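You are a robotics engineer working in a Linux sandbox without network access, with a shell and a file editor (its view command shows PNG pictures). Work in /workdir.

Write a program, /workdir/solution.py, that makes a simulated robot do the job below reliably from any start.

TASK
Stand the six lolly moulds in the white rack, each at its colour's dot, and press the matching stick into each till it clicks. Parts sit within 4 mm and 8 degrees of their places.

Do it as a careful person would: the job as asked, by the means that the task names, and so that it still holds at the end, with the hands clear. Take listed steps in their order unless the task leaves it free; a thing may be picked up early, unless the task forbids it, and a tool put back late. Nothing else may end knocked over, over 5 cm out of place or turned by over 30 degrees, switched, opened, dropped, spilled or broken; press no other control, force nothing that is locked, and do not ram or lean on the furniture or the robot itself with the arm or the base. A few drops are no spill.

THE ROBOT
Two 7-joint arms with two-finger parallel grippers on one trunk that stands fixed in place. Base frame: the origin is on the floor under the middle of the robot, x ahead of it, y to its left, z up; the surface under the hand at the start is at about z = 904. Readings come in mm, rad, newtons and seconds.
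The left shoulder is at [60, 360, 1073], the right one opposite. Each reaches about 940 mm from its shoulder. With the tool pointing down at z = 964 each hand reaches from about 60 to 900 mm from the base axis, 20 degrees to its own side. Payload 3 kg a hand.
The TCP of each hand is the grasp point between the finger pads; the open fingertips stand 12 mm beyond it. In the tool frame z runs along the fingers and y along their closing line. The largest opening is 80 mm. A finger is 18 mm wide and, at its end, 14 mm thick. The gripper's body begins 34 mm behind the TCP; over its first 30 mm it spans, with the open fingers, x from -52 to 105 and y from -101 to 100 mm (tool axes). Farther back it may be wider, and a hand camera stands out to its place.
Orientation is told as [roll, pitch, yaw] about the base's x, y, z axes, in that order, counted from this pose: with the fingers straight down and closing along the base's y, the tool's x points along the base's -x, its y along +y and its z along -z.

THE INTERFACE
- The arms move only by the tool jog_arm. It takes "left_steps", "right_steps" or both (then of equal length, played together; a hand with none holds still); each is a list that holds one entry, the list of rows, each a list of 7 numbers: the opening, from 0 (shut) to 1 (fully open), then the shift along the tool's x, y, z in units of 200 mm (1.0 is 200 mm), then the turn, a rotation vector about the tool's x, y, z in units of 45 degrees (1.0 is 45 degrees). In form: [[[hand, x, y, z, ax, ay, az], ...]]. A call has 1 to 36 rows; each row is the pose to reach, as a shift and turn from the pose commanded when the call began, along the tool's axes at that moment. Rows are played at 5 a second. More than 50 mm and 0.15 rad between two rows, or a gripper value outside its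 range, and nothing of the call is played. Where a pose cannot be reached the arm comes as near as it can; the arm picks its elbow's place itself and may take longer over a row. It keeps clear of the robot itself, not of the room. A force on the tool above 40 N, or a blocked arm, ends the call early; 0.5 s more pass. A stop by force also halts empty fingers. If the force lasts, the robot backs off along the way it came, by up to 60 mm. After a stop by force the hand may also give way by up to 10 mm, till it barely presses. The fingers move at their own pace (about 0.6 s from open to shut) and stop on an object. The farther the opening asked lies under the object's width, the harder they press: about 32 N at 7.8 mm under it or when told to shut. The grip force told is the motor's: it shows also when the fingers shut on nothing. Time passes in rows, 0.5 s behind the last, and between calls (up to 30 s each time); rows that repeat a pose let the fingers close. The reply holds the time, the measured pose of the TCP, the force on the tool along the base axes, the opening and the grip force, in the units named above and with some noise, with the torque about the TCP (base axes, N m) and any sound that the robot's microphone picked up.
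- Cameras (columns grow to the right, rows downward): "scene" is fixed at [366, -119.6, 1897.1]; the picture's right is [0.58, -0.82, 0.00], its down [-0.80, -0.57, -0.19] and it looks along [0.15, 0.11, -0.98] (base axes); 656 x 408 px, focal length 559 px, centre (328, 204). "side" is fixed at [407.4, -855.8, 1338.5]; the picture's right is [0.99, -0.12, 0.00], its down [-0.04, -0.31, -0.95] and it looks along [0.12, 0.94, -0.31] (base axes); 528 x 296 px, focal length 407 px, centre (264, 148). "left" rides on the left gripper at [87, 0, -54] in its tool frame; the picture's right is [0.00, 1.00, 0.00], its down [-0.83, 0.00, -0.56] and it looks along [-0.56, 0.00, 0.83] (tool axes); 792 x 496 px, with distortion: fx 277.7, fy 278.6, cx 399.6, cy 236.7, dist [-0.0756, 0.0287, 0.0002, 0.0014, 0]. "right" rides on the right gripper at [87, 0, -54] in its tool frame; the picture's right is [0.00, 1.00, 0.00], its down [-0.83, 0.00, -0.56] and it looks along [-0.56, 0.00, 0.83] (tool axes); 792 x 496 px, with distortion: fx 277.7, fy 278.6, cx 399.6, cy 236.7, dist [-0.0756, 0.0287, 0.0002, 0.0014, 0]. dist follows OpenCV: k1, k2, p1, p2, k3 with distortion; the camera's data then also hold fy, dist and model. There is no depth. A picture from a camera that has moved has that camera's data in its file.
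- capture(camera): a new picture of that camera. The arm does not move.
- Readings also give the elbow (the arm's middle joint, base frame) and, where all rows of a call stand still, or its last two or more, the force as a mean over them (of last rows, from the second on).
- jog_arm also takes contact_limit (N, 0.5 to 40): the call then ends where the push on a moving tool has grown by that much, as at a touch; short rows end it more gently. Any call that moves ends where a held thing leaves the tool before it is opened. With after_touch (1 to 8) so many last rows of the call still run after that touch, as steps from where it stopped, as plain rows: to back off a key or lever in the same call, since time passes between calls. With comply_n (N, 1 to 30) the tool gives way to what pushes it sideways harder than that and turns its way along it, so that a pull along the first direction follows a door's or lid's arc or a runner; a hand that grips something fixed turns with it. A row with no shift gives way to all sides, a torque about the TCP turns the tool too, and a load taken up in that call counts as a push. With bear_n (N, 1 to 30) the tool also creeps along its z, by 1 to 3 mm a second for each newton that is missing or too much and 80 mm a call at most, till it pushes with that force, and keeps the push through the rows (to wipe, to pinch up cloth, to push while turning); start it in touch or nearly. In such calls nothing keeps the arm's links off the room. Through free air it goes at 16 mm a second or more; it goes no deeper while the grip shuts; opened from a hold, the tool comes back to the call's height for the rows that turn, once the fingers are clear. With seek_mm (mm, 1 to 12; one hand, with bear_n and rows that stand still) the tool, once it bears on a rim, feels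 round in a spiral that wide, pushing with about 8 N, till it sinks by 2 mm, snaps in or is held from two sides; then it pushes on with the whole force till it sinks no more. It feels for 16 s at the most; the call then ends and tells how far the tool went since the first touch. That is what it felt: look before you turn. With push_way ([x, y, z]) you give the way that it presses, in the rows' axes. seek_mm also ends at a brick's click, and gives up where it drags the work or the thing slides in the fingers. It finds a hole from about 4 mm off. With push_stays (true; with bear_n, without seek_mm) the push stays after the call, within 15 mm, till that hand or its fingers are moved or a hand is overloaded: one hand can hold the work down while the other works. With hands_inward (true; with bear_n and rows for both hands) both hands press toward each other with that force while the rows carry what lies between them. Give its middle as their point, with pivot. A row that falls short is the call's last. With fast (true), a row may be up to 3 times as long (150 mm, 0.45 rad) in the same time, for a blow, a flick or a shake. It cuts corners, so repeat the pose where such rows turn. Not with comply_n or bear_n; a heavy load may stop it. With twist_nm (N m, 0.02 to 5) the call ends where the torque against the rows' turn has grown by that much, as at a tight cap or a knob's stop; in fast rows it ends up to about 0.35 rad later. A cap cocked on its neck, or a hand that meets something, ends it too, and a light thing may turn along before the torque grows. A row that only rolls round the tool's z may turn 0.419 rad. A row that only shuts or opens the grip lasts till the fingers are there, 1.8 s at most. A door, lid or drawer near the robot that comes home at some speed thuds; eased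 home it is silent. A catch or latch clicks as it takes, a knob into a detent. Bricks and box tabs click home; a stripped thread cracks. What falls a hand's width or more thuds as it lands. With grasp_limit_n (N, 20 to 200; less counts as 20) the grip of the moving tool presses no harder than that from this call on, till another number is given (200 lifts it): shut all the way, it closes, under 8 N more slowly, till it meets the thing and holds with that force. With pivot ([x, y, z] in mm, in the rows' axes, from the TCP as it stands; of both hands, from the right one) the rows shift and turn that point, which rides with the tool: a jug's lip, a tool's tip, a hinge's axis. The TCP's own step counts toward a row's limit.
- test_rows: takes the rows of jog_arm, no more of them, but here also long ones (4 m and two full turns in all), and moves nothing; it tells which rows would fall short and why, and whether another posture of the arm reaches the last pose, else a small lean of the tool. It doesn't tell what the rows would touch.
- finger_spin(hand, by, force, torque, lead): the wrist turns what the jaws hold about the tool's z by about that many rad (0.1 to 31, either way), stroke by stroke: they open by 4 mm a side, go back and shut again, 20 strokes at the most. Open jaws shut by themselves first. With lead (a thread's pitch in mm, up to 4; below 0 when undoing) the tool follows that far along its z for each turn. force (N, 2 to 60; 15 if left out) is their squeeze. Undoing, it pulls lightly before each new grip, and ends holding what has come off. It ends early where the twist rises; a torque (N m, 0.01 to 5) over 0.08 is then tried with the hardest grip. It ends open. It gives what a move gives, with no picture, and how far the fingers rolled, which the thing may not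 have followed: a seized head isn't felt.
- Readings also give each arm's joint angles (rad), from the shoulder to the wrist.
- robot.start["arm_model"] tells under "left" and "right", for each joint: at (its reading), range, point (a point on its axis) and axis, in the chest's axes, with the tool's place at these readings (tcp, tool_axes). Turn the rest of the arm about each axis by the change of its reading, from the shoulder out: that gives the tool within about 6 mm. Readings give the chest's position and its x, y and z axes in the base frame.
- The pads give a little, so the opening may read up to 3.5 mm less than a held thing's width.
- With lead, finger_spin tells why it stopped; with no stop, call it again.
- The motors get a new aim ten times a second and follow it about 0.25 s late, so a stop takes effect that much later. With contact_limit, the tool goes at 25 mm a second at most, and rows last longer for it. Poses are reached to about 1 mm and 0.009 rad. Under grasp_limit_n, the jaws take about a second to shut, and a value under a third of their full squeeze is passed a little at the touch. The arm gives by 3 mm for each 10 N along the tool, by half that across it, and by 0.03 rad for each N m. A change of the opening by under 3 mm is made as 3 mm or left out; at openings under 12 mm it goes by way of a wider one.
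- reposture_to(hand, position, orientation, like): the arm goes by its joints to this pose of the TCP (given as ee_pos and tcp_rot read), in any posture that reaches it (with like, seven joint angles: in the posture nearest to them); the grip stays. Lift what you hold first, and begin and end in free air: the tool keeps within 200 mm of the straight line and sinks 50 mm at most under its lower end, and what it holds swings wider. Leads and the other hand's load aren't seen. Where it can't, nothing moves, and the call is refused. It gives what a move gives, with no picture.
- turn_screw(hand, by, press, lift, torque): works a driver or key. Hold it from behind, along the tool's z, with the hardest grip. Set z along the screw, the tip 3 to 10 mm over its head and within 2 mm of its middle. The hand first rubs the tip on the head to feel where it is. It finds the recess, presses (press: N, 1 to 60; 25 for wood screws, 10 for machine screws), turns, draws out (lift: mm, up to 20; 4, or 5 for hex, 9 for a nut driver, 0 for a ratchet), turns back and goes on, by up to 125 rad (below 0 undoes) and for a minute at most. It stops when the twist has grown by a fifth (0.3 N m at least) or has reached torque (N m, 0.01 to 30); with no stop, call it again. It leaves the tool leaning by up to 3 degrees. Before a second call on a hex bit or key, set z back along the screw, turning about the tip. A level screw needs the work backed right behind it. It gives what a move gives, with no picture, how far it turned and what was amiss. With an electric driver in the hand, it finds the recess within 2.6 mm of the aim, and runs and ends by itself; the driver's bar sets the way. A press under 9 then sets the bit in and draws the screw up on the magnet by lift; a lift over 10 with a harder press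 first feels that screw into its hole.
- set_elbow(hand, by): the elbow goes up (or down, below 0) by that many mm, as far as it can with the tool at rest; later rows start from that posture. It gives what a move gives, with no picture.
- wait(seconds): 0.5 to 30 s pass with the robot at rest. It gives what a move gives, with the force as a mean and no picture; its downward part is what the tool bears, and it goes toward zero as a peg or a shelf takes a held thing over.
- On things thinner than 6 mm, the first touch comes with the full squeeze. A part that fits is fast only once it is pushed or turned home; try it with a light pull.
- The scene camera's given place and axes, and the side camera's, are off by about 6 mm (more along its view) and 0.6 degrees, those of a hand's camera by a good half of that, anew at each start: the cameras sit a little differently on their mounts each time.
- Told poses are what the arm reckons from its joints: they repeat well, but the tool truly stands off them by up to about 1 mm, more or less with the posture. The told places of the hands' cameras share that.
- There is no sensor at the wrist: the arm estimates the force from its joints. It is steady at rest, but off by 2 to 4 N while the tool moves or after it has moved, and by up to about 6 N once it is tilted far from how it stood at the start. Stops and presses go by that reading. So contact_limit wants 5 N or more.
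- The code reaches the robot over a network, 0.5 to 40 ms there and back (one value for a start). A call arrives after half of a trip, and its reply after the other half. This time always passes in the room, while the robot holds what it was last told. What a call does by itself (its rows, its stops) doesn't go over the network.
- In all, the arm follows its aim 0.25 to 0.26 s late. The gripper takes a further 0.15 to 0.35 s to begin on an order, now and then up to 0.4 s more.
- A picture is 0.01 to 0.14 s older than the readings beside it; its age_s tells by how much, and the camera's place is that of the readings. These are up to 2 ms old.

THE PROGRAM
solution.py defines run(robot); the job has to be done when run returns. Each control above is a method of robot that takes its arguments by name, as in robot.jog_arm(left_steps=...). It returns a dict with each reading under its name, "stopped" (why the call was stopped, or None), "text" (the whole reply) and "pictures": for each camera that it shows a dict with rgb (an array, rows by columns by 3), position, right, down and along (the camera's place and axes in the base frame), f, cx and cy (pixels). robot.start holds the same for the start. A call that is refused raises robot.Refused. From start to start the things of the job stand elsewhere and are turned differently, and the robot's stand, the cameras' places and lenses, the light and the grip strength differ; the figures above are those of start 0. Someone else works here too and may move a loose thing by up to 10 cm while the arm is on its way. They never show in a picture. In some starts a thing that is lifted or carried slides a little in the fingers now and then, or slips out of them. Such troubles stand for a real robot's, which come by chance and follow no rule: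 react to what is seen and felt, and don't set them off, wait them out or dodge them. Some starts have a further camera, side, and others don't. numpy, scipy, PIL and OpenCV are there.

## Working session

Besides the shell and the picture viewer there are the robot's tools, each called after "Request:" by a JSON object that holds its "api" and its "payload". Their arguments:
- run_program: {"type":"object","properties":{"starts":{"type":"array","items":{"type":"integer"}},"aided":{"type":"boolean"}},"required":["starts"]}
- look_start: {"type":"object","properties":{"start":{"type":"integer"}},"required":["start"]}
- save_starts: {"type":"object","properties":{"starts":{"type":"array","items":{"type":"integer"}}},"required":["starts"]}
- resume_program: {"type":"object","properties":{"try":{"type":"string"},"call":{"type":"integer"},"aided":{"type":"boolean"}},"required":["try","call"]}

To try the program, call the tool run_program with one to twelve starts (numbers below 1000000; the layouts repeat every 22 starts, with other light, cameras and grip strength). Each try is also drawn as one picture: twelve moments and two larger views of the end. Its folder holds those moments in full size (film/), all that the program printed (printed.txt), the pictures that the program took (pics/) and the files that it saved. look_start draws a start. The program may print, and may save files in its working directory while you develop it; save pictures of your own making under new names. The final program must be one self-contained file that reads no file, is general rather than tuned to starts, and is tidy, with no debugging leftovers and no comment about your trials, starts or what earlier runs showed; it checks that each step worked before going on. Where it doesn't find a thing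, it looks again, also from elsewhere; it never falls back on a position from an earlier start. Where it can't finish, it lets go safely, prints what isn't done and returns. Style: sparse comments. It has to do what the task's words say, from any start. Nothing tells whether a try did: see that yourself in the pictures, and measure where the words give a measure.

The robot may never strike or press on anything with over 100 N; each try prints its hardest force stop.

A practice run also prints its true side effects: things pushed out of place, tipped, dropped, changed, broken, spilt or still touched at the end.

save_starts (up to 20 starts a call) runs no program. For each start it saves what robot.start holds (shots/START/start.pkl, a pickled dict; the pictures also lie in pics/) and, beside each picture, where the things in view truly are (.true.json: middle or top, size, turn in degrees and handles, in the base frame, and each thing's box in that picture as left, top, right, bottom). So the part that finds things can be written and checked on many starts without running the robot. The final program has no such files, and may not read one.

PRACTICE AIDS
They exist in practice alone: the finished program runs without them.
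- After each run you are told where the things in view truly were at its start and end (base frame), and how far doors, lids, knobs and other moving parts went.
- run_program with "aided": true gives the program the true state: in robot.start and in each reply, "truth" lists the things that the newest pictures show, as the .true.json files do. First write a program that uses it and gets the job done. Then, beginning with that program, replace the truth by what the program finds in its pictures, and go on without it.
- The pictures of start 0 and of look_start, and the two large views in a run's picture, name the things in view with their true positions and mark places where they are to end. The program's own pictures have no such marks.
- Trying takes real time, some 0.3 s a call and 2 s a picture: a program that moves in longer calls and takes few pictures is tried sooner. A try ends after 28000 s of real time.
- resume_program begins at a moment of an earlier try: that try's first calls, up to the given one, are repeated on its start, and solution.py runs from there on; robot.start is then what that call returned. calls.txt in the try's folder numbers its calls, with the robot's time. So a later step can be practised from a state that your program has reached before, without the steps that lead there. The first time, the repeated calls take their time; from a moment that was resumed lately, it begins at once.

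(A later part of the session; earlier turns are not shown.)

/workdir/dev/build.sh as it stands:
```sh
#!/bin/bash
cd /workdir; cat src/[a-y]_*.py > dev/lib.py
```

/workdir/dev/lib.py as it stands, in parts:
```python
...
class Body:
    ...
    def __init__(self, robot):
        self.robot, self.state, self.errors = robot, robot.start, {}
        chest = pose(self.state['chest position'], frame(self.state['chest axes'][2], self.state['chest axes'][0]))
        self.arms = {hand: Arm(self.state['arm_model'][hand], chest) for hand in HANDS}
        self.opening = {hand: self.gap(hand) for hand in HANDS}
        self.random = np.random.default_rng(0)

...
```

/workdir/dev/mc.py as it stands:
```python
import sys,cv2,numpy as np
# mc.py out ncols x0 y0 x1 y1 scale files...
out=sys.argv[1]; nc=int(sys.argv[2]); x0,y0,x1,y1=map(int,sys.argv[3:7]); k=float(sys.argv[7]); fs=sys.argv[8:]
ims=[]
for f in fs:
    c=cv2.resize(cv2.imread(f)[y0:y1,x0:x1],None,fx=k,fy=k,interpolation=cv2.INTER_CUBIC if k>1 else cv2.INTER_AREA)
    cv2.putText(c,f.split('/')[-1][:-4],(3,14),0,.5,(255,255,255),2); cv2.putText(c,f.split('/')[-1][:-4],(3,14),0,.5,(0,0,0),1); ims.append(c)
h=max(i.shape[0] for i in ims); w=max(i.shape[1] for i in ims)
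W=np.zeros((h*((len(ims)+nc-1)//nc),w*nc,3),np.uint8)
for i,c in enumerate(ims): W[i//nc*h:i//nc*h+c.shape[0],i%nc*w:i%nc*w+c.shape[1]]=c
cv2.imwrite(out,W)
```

Request:
{"api": "run_program", "payload": {"starts": [0,1,2,3,4,5], "aided": true}}

```text
start 0: the program ran to its end; ended at 28 s after 19 calls; force stops 0; side effects: none; picture: runs/008_start0/film.png
truly, at the start (base frame, mm): red lolly mould middle [713.0, -72.0, 954.0], turned -90.0 degrees; orange lolly mould middle [646.0, -247.0, 944.0], turned 146.0 degrees; yellow lolly mould middle [807.0, 76.0, 914.0], turned 103.0 degrees; green lolly mould middle [713.0, -126.0, 954.0], turned -90.0 degrees; blue lolly mould middle [713.0, -18.0, 954.0], turned -90.0 degrees; purple lolly mould middle [676.0, 48.0, 954.0], turned -66.0 degrees; red lolly stick middle [532.0, -149.0, 929.0], turned 15.0 degrees; orange lolly stick middle [531.0, 120.0, 929.0], turned 1.0 degrees; yellow lolly stick middle [447.0, -196.0, 951.0], turned -90.0 degrees; green lolly stick middle [484.0, 36.0, 965.0], turned -90.0 degrees; blue lolly stick middle [484.0, -72.0, 965.0], turned -90.0 degrees; purple lolly stick middle [484.0, -18.0, 965.0], turned -90.0 degrees; toaster lever middle [611.0, 280.0, 1030.0], slid to -0.0 (shut 0.0, open 76.0); measuring jug middle [745.0, -420.0, 976.0], turned 90.0 degrees; toaster browning dial middle [502.0, 250.0, 942.0], turned to 100.0 degrees (shut 0.0, open 250.0); kitchen scale middle [560.0, -380.0, 913.0], turned -96.0 degrees
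truly, at the end (base frame, mm): red lolly mould middle [713.0, -72.0, 954.0], turned -90.0 degrees; orange lolly mould middle [646.0, -247.0, 944.0], turned 146.0 degrees; yellow lolly mould middle [807.0, 76.0, 914.0], turned 103.0 degrees; green lolly mould middle [713.0, -126.0, 954.0], turned -90.0 degrees; blue lolly mould middle [713.0, -18.0, 954.0], turned -90.0 degrees; purple lolly mould middle [676.0, 48.0, 954.0], turned -66.0 degrees; red lolly stick middle [532.0, -149.0, 929.0], turned 15.0 degrees; orange lolly stick middle [531.0, 120.0, 929.0], turned 1.0 degrees; yellow lolly stick middle [447.0, -196.0, 951.0], turned -90.0 degrees; green lolly stick middle [484.0, 36.0, 965.0], turned -90.0 degrees; blue lolly stick middle [484.0, -72.0, 965.0], turned -90.0 degrees; purple lolly stick middle [484.0, -18.0, 965.0], turned -90.0 degrees; teapot lid middle [856.0, -209.0, 1033.0], turned -80.0 degrees; teapot middle [855.0, -205.0, 963.0], turned -80.0 degrees; lolly rack middle [604.0, -45.0, 940.0], turned -90.0 degrees; drying board middle [600.0, -45.0, 936.0], turned -90.0 degrees
truly, parts that move: toaster lever slides from 0 (shut) to 76 (open) mm: -0 at the start, -0 to -0 on the way, -0 at the end; toaster browning dial turns from 0 (shut) to 250 (open) degrees: 100 at the start, 100 to 100 on the way, 100 at the end; toaster cancel button slides from 0 (shut) to 2 (open) mm: -0 at the start, -0 to -0 on the way, -0 at the end; dial turns from 0 (shut) to 355 (open) degrees: 0 at the start, 0 to 0 on the way, 0 at the end; kitchen scale tare button slides from 0 (shut) to 2 (open) mm: -0 at the start, -0 to -0 on the way, -0 at the end; kettle lid turns from 0 (shut) to 82 (open) degrees: -0 at the start, -0 to -0 on the way, -0 at the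 end; kettle switch turns from 0 (shut) to 14 (open) degrees: 0 at the start, 0 to 0 on the way, 0 at the end
27.7 70 00:52:44

start 1: the program ran to its end; ended at 27 s after 19 calls; force stops 0; side effects: none; picture: runs/008_start1/film.png
truly, at the start (base frame, mm): red lolly mould middle [763.0, -122.0, 954.0], turned -90.0 degrees; orange lolly mould middle [770.0, -336.0, 914.0], turned -1.0 degrees; yellow lolly mould middle [830.0, 114.0, 914.0], turned -42.0 degrees; green lolly mould middle [763.0, -176.0, 954.0], turned -90.0 degrees; blue lolly mould middle [763.0, -68.0, 954.0], turned -90.0 degrees; purple lolly mould middle [723.0, -1.0, 954.0], turned -79.0 degrees; red lolly stick middle [534.0, -176.0, 965.0], turned -90.0 degrees; orange lolly stick middle [538.0, 121.0, 927.0], turned -159.0 degrees; yellow lolly stick middle [534.0, -230.0, 965.0], turned -90.0 degrees; green lolly stick middle [534.0, -14.0, 965.0], turned -90.0 degrees; blue lolly stick middle [534.0, -122.0, 965.0], turned -90.0 degrees; purple lolly stick middle [534.0, -68.0, 965.0], turned -90.0 degrees; toaster lever middle [661.0, 230.0, 1030.0], slid to -0.0 (shut 0.0, open 76.0); toaster middle [692.0, 230.0, 999.0], turned -90.0 degrees; toaster browning dial middle [552.0, 200.0, 942.0], turned to 100.0 degrees (shut 0.0, open 250.0); toaster cancel button middle [555.0, 260.0, 942.0], slid to -0.0 (shut 0.0, open 2.0)
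truly, at the end (base frame, mm): red lolly mould middle [763.0, -122.0, 954.0], turned -90.0 degrees; orange lolly mould middle [770.0, -336.0, 914.0], turned -1.0 degrees; yellow lolly mould middle [830.0, 114.0, 914.0], turned -42.0 degrees; green lolly mould middle [763.0, -176.0, 954.0], turned -90.0 degrees; blue lolly mould middle [763.0, -68.0, 954.0], turned -90.0 degrees; purple lolly mould middle [723.0, -1.0, 954.0], turned -79.0 degrees; red lolly stick middle [534.0, -176.0, 965.0], turned -90.0 degrees; orange lolly stick middle [538.0, 121.0, 927.0], turned -159.0 degrees; yellow lolly stick middle [534.0, -230.0, 965.0], turned -90.0 degrees; green lolly stick middle [534.0, -14.0, 965.0], turned -90.0 degrees; blue lolly stick middle [534.0, -122.0, 965.0], turned -90.0 degrees; purple lolly stick middle [534.0, -68.0, 965.0], turned -90.0 degrees; teapot lid middle [906.0, -259.0, 1033.0], turned -80.0 degrees; lolly rack middle [654.0, -95.0, 940.0], turned -90.0 degrees; teapot middle [905.0, -255.0, 963.0], turned -80.0 degrees; drying board middle [650.0, -95.0, 936.0], turned -90.0 degrees
truly, parts that move: toaster lever slides from 0 (shut) to 76 (open) mm: -0 at the start, -0 to -0 on the way, -0 at the end; toaster browning dial turns from 0 (shut) to 250 (open) degrees: 100 at the start, 100 to 100 on the way, 100 at the end; toaster cancel button slides from 0 (shut) to 2 (open) mm: -0 at the start, -0 to -0 on the way, -0 at the end; kitchen scale tare button slides from 0 (shut) to 2 (open) mm: -0 at the start, -0 to -0 on the way, -0 at the end; kettle switch turns from 0 (shut) to 14 (open) degrees: 0 at the start, 0 to 0 on the way, 0 at the end; kettle lid turns from 0 (shut) to 82 (open) degrees: -0 at the start, -0 to -0 on the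 way, -0 at the end
26.8 62 00:53:21

start 2: the program crashed; ended at 1 s after 1 calls; force stops 0; side effects: none; picture: runs/008_start2/film.png
truly, at the start (base frame, mm): red lolly mould middle [713.0, -72.0, 954.0], turned -90.0 degrees; orange lolly mould middle [713.0, -180.0, 954.0], turned -90.0 degrees; yellow lolly mould middle [713.0, 90.0, 954.0], turned -90.0 degrees; green lolly mould middle [713.0, -126.0, 954.0], turned -90.0 degrees; blue lolly mould middle [713.0, -18.0, 954.0], turned -90.0 degrees; purple lolly mould middle [713.0, 36.0, 954.0], turned -90.0 degrees; red lolly stick middle [525.0, -126.0, 929.0], turned -174.0 degrees; orange lolly stick middle [522.0, 123.0, 929.0], turned -123.0 degrees; yellow lolly stick middle [441.0, -196.0, 951.0], turned -165.0 degrees; green lolly stick middle [528.0, 37.0, 929.0], turned 176.0 degrees; blue lolly stick middle [484.0, -72.0, 965.0], turned -90.0 degrees; purple lolly stick middle [484.0, -18.0, 965.0], turned -90.0 degrees; kitchen scale middle [560.0, -380.0, 913.0], turned -96.0 degrees; toaster lever middle [611.0, 280.0, 1030.0], slid to -0.0 (shut 0.0, open 76.0); kitchen scale tare button middle [469.0, -426.0, 923.0], slid to -0.0 (shut 0.0, open 2.0); measuring jug middle [745.0, -420.0, 976.0], turned 90.0 degrees
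truly, at the end (base frame, mm): red lolly mould middle [713.0, -72.0, 954.0], turned -90.0 degrees; orange lolly mould middle [713.0, -180.0, 954.0], turned -90.0 degrees; yellow lolly mould middle [713.0, 90.0, 954.0], turned -90.0 degrees; green lolly mould middle [713.0, -126.0, 954.0], turned -90.0 degrees; blue lolly mould middle [713.0, -18.0, 954.0], turned -90.0 degrees; purple lolly mould middle [713.0, 36.0, 954.0], turned -90.0 degrees; red lolly stick middle [525.0, -126.0, 929.0], turned -174.0 degrees; orange lolly stick middle [522.0, 123.0, 929.0], turned -123.0 degrees; yellow lolly stick middle [441.0, -196.0, 951.0], turned -165.0 degrees; green lolly stick middle [528.0, 37.0, 929.0], turned 176.0 degrees; blue lolly stick middle [484.0, -72.0, 965.0], turned -90.0 degrees; purple lolly stick middle [484.0, -18.0, 965.0], turned -90.0 degrees; kitchen scale middle [560.0, -380.0, 913.0], turned -96.0 degrees; toaster lever middle [611.0, 280.0, 1030.0], slid to -0.0 (shut 0.0, open 76.0); kitchen scale tare button middle [469.0, -426.0, 923.0], slid to -0.0 (shut 0.0, open 2.0); measuring jug middle [745.0, -420.0, 976.0], turned 90.0 degrees
truly, parts that move: toaster lever slides from 0 (shut) to 76 (open) mm: -0 at the start, -0 to -0 on the way, -0 at the end; kitchen scale tare button slides from 0 (shut) to 2 (open) mm: -0 at the start, -0 to -0 on the way, -0 at the end
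Traceback (most recent call last):
  File "solution.py", line 579, in run
    b.travel('right',b.arms['right'].home,gripper(80),world+b.solids('left'))
    ~~~~~~~~^^^^^^^^^^^^^^^^^^^^^^^^^^^^^^^^^^^^^^^^^^^^^^^^^^^^^^^^^^^^^^^^^
  File "solution.py", line 557, in travel
    stopped = self.play(hand, paced(way[0], speed), opening)
  File "solution.py", line 508, in play
    self.state = self.robot.jog_arm(**{hand + '_steps': [rows.tolist()]}, **options)
                 ~~~~~~~~~~~~~~~~~~^^^^^^^^^^^^^^^^^^^^^^^^^^^^^^^^^^^^^^^^^^^^^^^^^
Refused: 1.00125 is not a number from 0 to 1

start 3: the program ran to its end; ended at 27 s after 19 calls; force stops 0; side effects: none; picture: runs/008_start3/film.png
truly, at the start (base frame, mm): red lolly mould middle [763.0, -22.0, 954.0], turned -90.0 degrees; orange lolly mould middle [711.0, -207.0, 944.0], turned -10.0 degrees; yellow lolly mould middle [763.0, 140.0, 954.0], turned -90.0 degrees; green lolly mould middle [763.0, -76.0, 954.0], turned -90.0 degrees; blue lolly mould middle [763.0, 32.0, 954.0], turned -90.0 degrees; purple lolly mould middle [763.0, 86.0, 954.0], turned -90.0 degrees; red lolly stick middle [534.0, -76.0, 965.0], turned -90.0 degrees; orange lolly stick middle [409.0, 269.0, 919.0], turned 132.0 degrees; yellow lolly stick middle [534.0, -130.0, 965.0], turned -90.0 degrees; green lolly stick middle [534.0, 86.0, 965.0], turned -90.0 degrees; blue lolly stick middle [534.0, -22.0, 965.0], turned -90.0 degrees; purple lolly stick middle [534.0, 32.0, 965.0], turned -90.0 degrees; toaster lever middle [661.0, 330.0, 1030.0], slid to -0.0 (shut 0.0, open 76.0); toaster browning dial middle [552.0, 300.0, 942.0], turned to 100.0 degrees (shut 0.0, open 250.0); toaster cancel button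 middle [555.0, 360.0, 942.0], slid to -0.0 (shut 0.0, open 2.0); toaster middle [692.0, 330.0, 999.0], turned -90.0 degrees
truly, at the end (base frame, mm): red lolly mould middle [763.0, -22.0, 954.0], turned -90.0 degrees; orange lolly mould middle [711.0, -207.0, 944.0], turned -10.0 degrees; yellow lolly mould middle [763.0, 140.0, 954.0], turned -90.0 degrees; green lolly mould middle [763.0, -76.0, 954.0], turned -90.0 degrees; blue lolly mould middle [763.0, 32.0, 954.0], turned -90.0 degrees; purple lolly mould middle [763.0, 86.0, 954.0], turned -90.0 degrees; red lolly stick middle [534.0, -76.0, 965.0], turned -90.0 degrees; orange lolly stick middle [409.0, 269.0, 919.0], turned 132.0 degrees; yellow lolly stick middle [534.0, -130.0, 965.0], turned -90.0 degrees; green lolly stick middle [534.0, 86.0, 965.0], turned -90.0 degrees; blue lolly stick middle [534.0, -22.0, 965.0], turned -90.0 degrees; purple lolly stick middle [534.0, 32.0, 965.0], turned -90.0 degrees; teapot lid middle [906.0, -159.0, 1033.0], turned -80.0 degrees; lolly rack middle [654.0, 5.0, 940.0], turned -90.0 degrees; teapot middle [905.0, -155.0, 963.0], turned -80.0 degrees; drying board middle [650.0, 5.0, 936.0], turned -90.0 degrees
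truly, parts that move: toaster lever slides from 0 (shut) to 76 (open) mm: -0 at the start, -0 to -0 on the way, -0 at the end; toaster browning dial turns from 0 (shut) to 250 (open) degrees: 100 at the start, 100 to 100 on the way, 100 at the end; toaster cancel button slides from 0 (shut) to 2 (open) mm: -0 at the start, -0 to -0 on the way, -0 at the end; dial turns from 0 (shut) to 355 (open) degrees: 0 at the start, 0 to 0 on the way, 0 at the end; kitchen scale tare button slides from 0 (shut) to 2 (open) mm: -0 at the start, -0 to -0 on the way, -0 at the end
27.2 63 00:53:20

start 4: the program ran to its end; ended at 27 s after 19 calls; force stops 0; side effects: none; picture: runs/008_start4/film.png
truly, at the start (base frame, mm): red lolly mould middle [763.0, -22.0, 954.0], turned -90.0 degrees; orange lolly mould middle [742.0, -247.0, 914.0], turned -155.0 degrees; yellow lolly mould middle [872.0, 147.0, 914.0], turned 108.0 degrees; green lolly mould middle [763.0, -76.0, 954.0], turned -90.0 degrees; blue lolly mould middle [718.0, 26.0, 954.0], turned 76.0 degrees; purple lolly mould middle [726.0, 85.0, 954.0], turned -113.0 degrees; red lolly stick middle [583.0, -91.0, 929.0], turned -15.0 degrees; orange lolly stick middle [391.0, 213.0, 919.0], turned 114.0 degrees; yellow lolly stick middle [495.0, -183.0, 951.0], turned 22.0 degrees; green lolly stick middle [534.0, 86.0, 965.0], turned -90.0 degrees; blue lolly stick middle [534.0, -22.0, 965.0], turned -90.0 degrees; purple lolly stick middle [534.0, 32.0, 965.0], turned -90.0 degrees; toaster lever middle [661.0, 330.0, 1030.0], slid to -0.0 (shut 0.0, open 76.0); toaster browning dial middle [552.0, 300.0, 942.0], turned to 100.0 degrees (shut 0.0, open 250.0); toaster middle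 [692.0, 330.0, 999.0], turned -90.0 degrees; toaster cancel button middle [555.0, 360.0, 942.0], slid to -0.0 (shut 0.0, open 2.0)
truly, at the end (base frame, mm): red lolly mould middle [763.0, -22.0, 954.0], turned -90.0 degrees; orange lolly mould middle [742.0, -247.0, 914.0], turned -155.0 degrees; yellow lolly mould middle [872.0, 147.0, 914.0], turned 108.0 degrees; green lolly mould middle [763.0, -76.0, 954.0], turned -90.0 degrees; blue lolly mould middle [718.0, 26.0, 954.0], turned 76.0 degrees; purple lolly mould middle [726.0, 85.0, 954.0], turned -113.0 degrees; red lolly stick middle [583.0, -91.0, 929.0], turned -15.0 degrees; orange lolly stick middle [391.0, 213.0, 919.0], turned 114.0 degrees; yellow lolly stick middle [495.0, -183.0, 951.0], turned 22.0 degrees; green lolly stick middle [534.0, 86.0, 965.0], turned -90.0 degrees; blue lolly stick middle [534.0, -22.0, 965.0], turned -90.0 degrees; purple lolly stick middle [534.0, 32.0, 965.0], turned -90.0 degrees; teapot lid middle [906.0, -159.0, 1033.0], turned -80.0 degrees; lolly rack middle [654.0, 5.0, 940.0], turned -90.0 degrees; teapot middle [905.0, -155.0, 963.0], turned -80.0 degrees; drying board middle [650.0, 5.0, 936.0], turned -90.0 degrees
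truly, parts that move: toaster lever slides from 0 (shut) to 76 (open) mm: -0 at the start, -0 to -0 on the way, -0 at the end; toaster browning dial turns from 0 (shut) to 250 (open) degrees: 100 at the start, 100 to 100 on the way, 100 at the end; toaster cancel button slides from 0 (shut) to 2 (open) mm: -0 at the start, -0 to -0 on the way, -0 at the end; kitchen scale tare button slides from 0 (shut) to 2 (open) mm: -0 at the start, -0 to -0 on the way, -0 at the end; dial turns from 0 (shut) to 355 (open) degrees: 0 at the start, 0 to 0 on the way, 0 at the end
27.1 66 00:52:40

start 5: the program ran to its end; ended at 29 s after 19 calls; force stops 0; side effects: none; picture: runs/008_start5/film.png
truly, at the start (base frame, mm): red lolly mould middle [813.0, -172.0, 954.0], turned -90.0 degrees; orange lolly mould middle [841.0, -387.0, 922.0], turned -86.0 degrees; yellow lolly mould middle [878.0, 78.0, 914.0], turned 150.0 degrees; green lolly mould middle [813.0, -226.0, 954.0], turned -90.0 degrees; blue lolly mould middle [813.0, -118.0, 954.0], turned -90.0 degrees; purple lolly mould middle [907.0, -60.0, 922.0], turned 177.0 degrees; red lolly stick middle [632.0, -233.0, 929.0], turned 179.0 degrees; orange lolly stick middle [517.0, 72.0, 919.0], turned 128.0 degrees; yellow lolly stick middle [584.0, -280.0, 965.0], turned -90.0 degrees; green lolly stick middle [584.0, -64.0, 965.0], turned -90.0 degrees; blue lolly stick middle [584.0, -172.0, 965.0], turned -90.0 degrees; purple lolly stick middle [584.0, -118.0, 965.0], turned -90.0 degrees; kitchen scale middle [660.0, -480.0, 913.0], turned -96.0 degrees; toaster lever middle [711.0, 180.0, 1030.0], slid to -0.0 (shut 0.0, open 76.0); kitchen scale tare button middle [569.0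, -526.0, 923.0], slid to -0.0 (shut 0.0, open 2.0); toaster browning dial middle [602.0, 150.0, 942.0], turned to 100.0 degrees (shut 0.0, open 250.0)
truly, at the end (base frame, mm): red lolly mould middle [813.0, -172.0, 954.0], turned -90.0 degrees; orange lolly mould middle [841.0, -387.0, 922.0], turned -86.0 degrees; yellow lolly mould middle [878.0, 78.0, 914.0], turned 150.0 degrees; green lolly mould middle [813.0, -226.0, 954.0], turned -90.0 degrees; blue lolly mould middle [813.0, -118.0, 954.0], turned -90.0 degrees; purple lolly mould middle [907.0, -60.0, 922.0], turned 177.0 degrees; red lolly stick middle [632.0, -233.0, 929.0], turned 179.0 degrees; orange lolly stick middle [517.0, 72.0, 919.0], turned 128.0 degrees; yellow lolly stick middle [584.0, -280.0, 965.0], turned -90.0 degrees; green lolly stick middle [584.0, -64.0, 965.0], turned -90.0 degrees; blue lolly stick middle [584.0, -172.0, 965.0], turned -90.0 degrees; purple lolly stick middle [584.0, -118.0, 965.0], turned -90.0 degrees; teapot lid middle [956.0, -309.0, 1033.0], turned -80.0 degrees; lolly rack middle [704.0, -145.0, 940.0], turned -90.0 degrees; teapot middle [955.0, -305.0, 963.0], turned -80.0 degrees; drying board middle [700.0, -145.0, 936.0], turned -90.0 degrees
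truly, parts that move: toaster lever slides from 0 (shut) to 76 (open) mm: -0 at the start, -0 to -0 on the way, -0 at the end; kitchen scale tare button slides from 0 (shut) to 2 (open) mm: -0 at the start, -0 to -0 on the way, -0 at the end; toaster browning dial turns from 0 (shut) to 250 (open) degrees: 100 at the start, 100 to 100 on the way, 100 at the end; toaster cancel button slides from 0 (shut) to 2 (open) mm: -0 at the start, -0 to -0 on the way, -0 at the end; kettle switch turns from 0 (shut) to 14 (open) degrees: 0 at the start, 0 to 0 on the way, 0 at the end; kettle lid turns from 0 (shut) to 82 (open) degrees: -0 at the start, -0 to -0 on the way, -0 at the end
29.2 69 00:52:43
```

```bash
cd /workdir; sed -i 's/self.opening = {hand: self.gap(hand) for hand in HANDS}/self.opening = dict.fromkeys(HANDS, 80.0)/' src/e_motion.py; bash dev/build.sh; cat dev/lib.py dev/x_survey.py > solution.py; ls runs/008_start5/pics/*.png | tr '\n' ' '; python3 dev/mc.py v/a.png 3 0 0 792 496 0.8 $(ls runs/008_start5/pics/*.png | tail -9)
```

```text
runs/008_start5/pics/000_left.png runs/008_start5/pics/000_right.png runs/008_start5/pics/000_scene.png runs/008_start5/pics/000_side.png runs/008_start5/pics/004_left.png runs/008_start5/pics/006_left.png runs/008_start5/pics/009_left.png runs/008_start5/pics/011_left.png runs/008_start5/pics/014_scene.png runs/008_start5/pics/016_right.png runs/008_start5/pics/019_right.png runs/008_start5/pics/021_right.png runs/008_start5/pics/024_right.png 
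```

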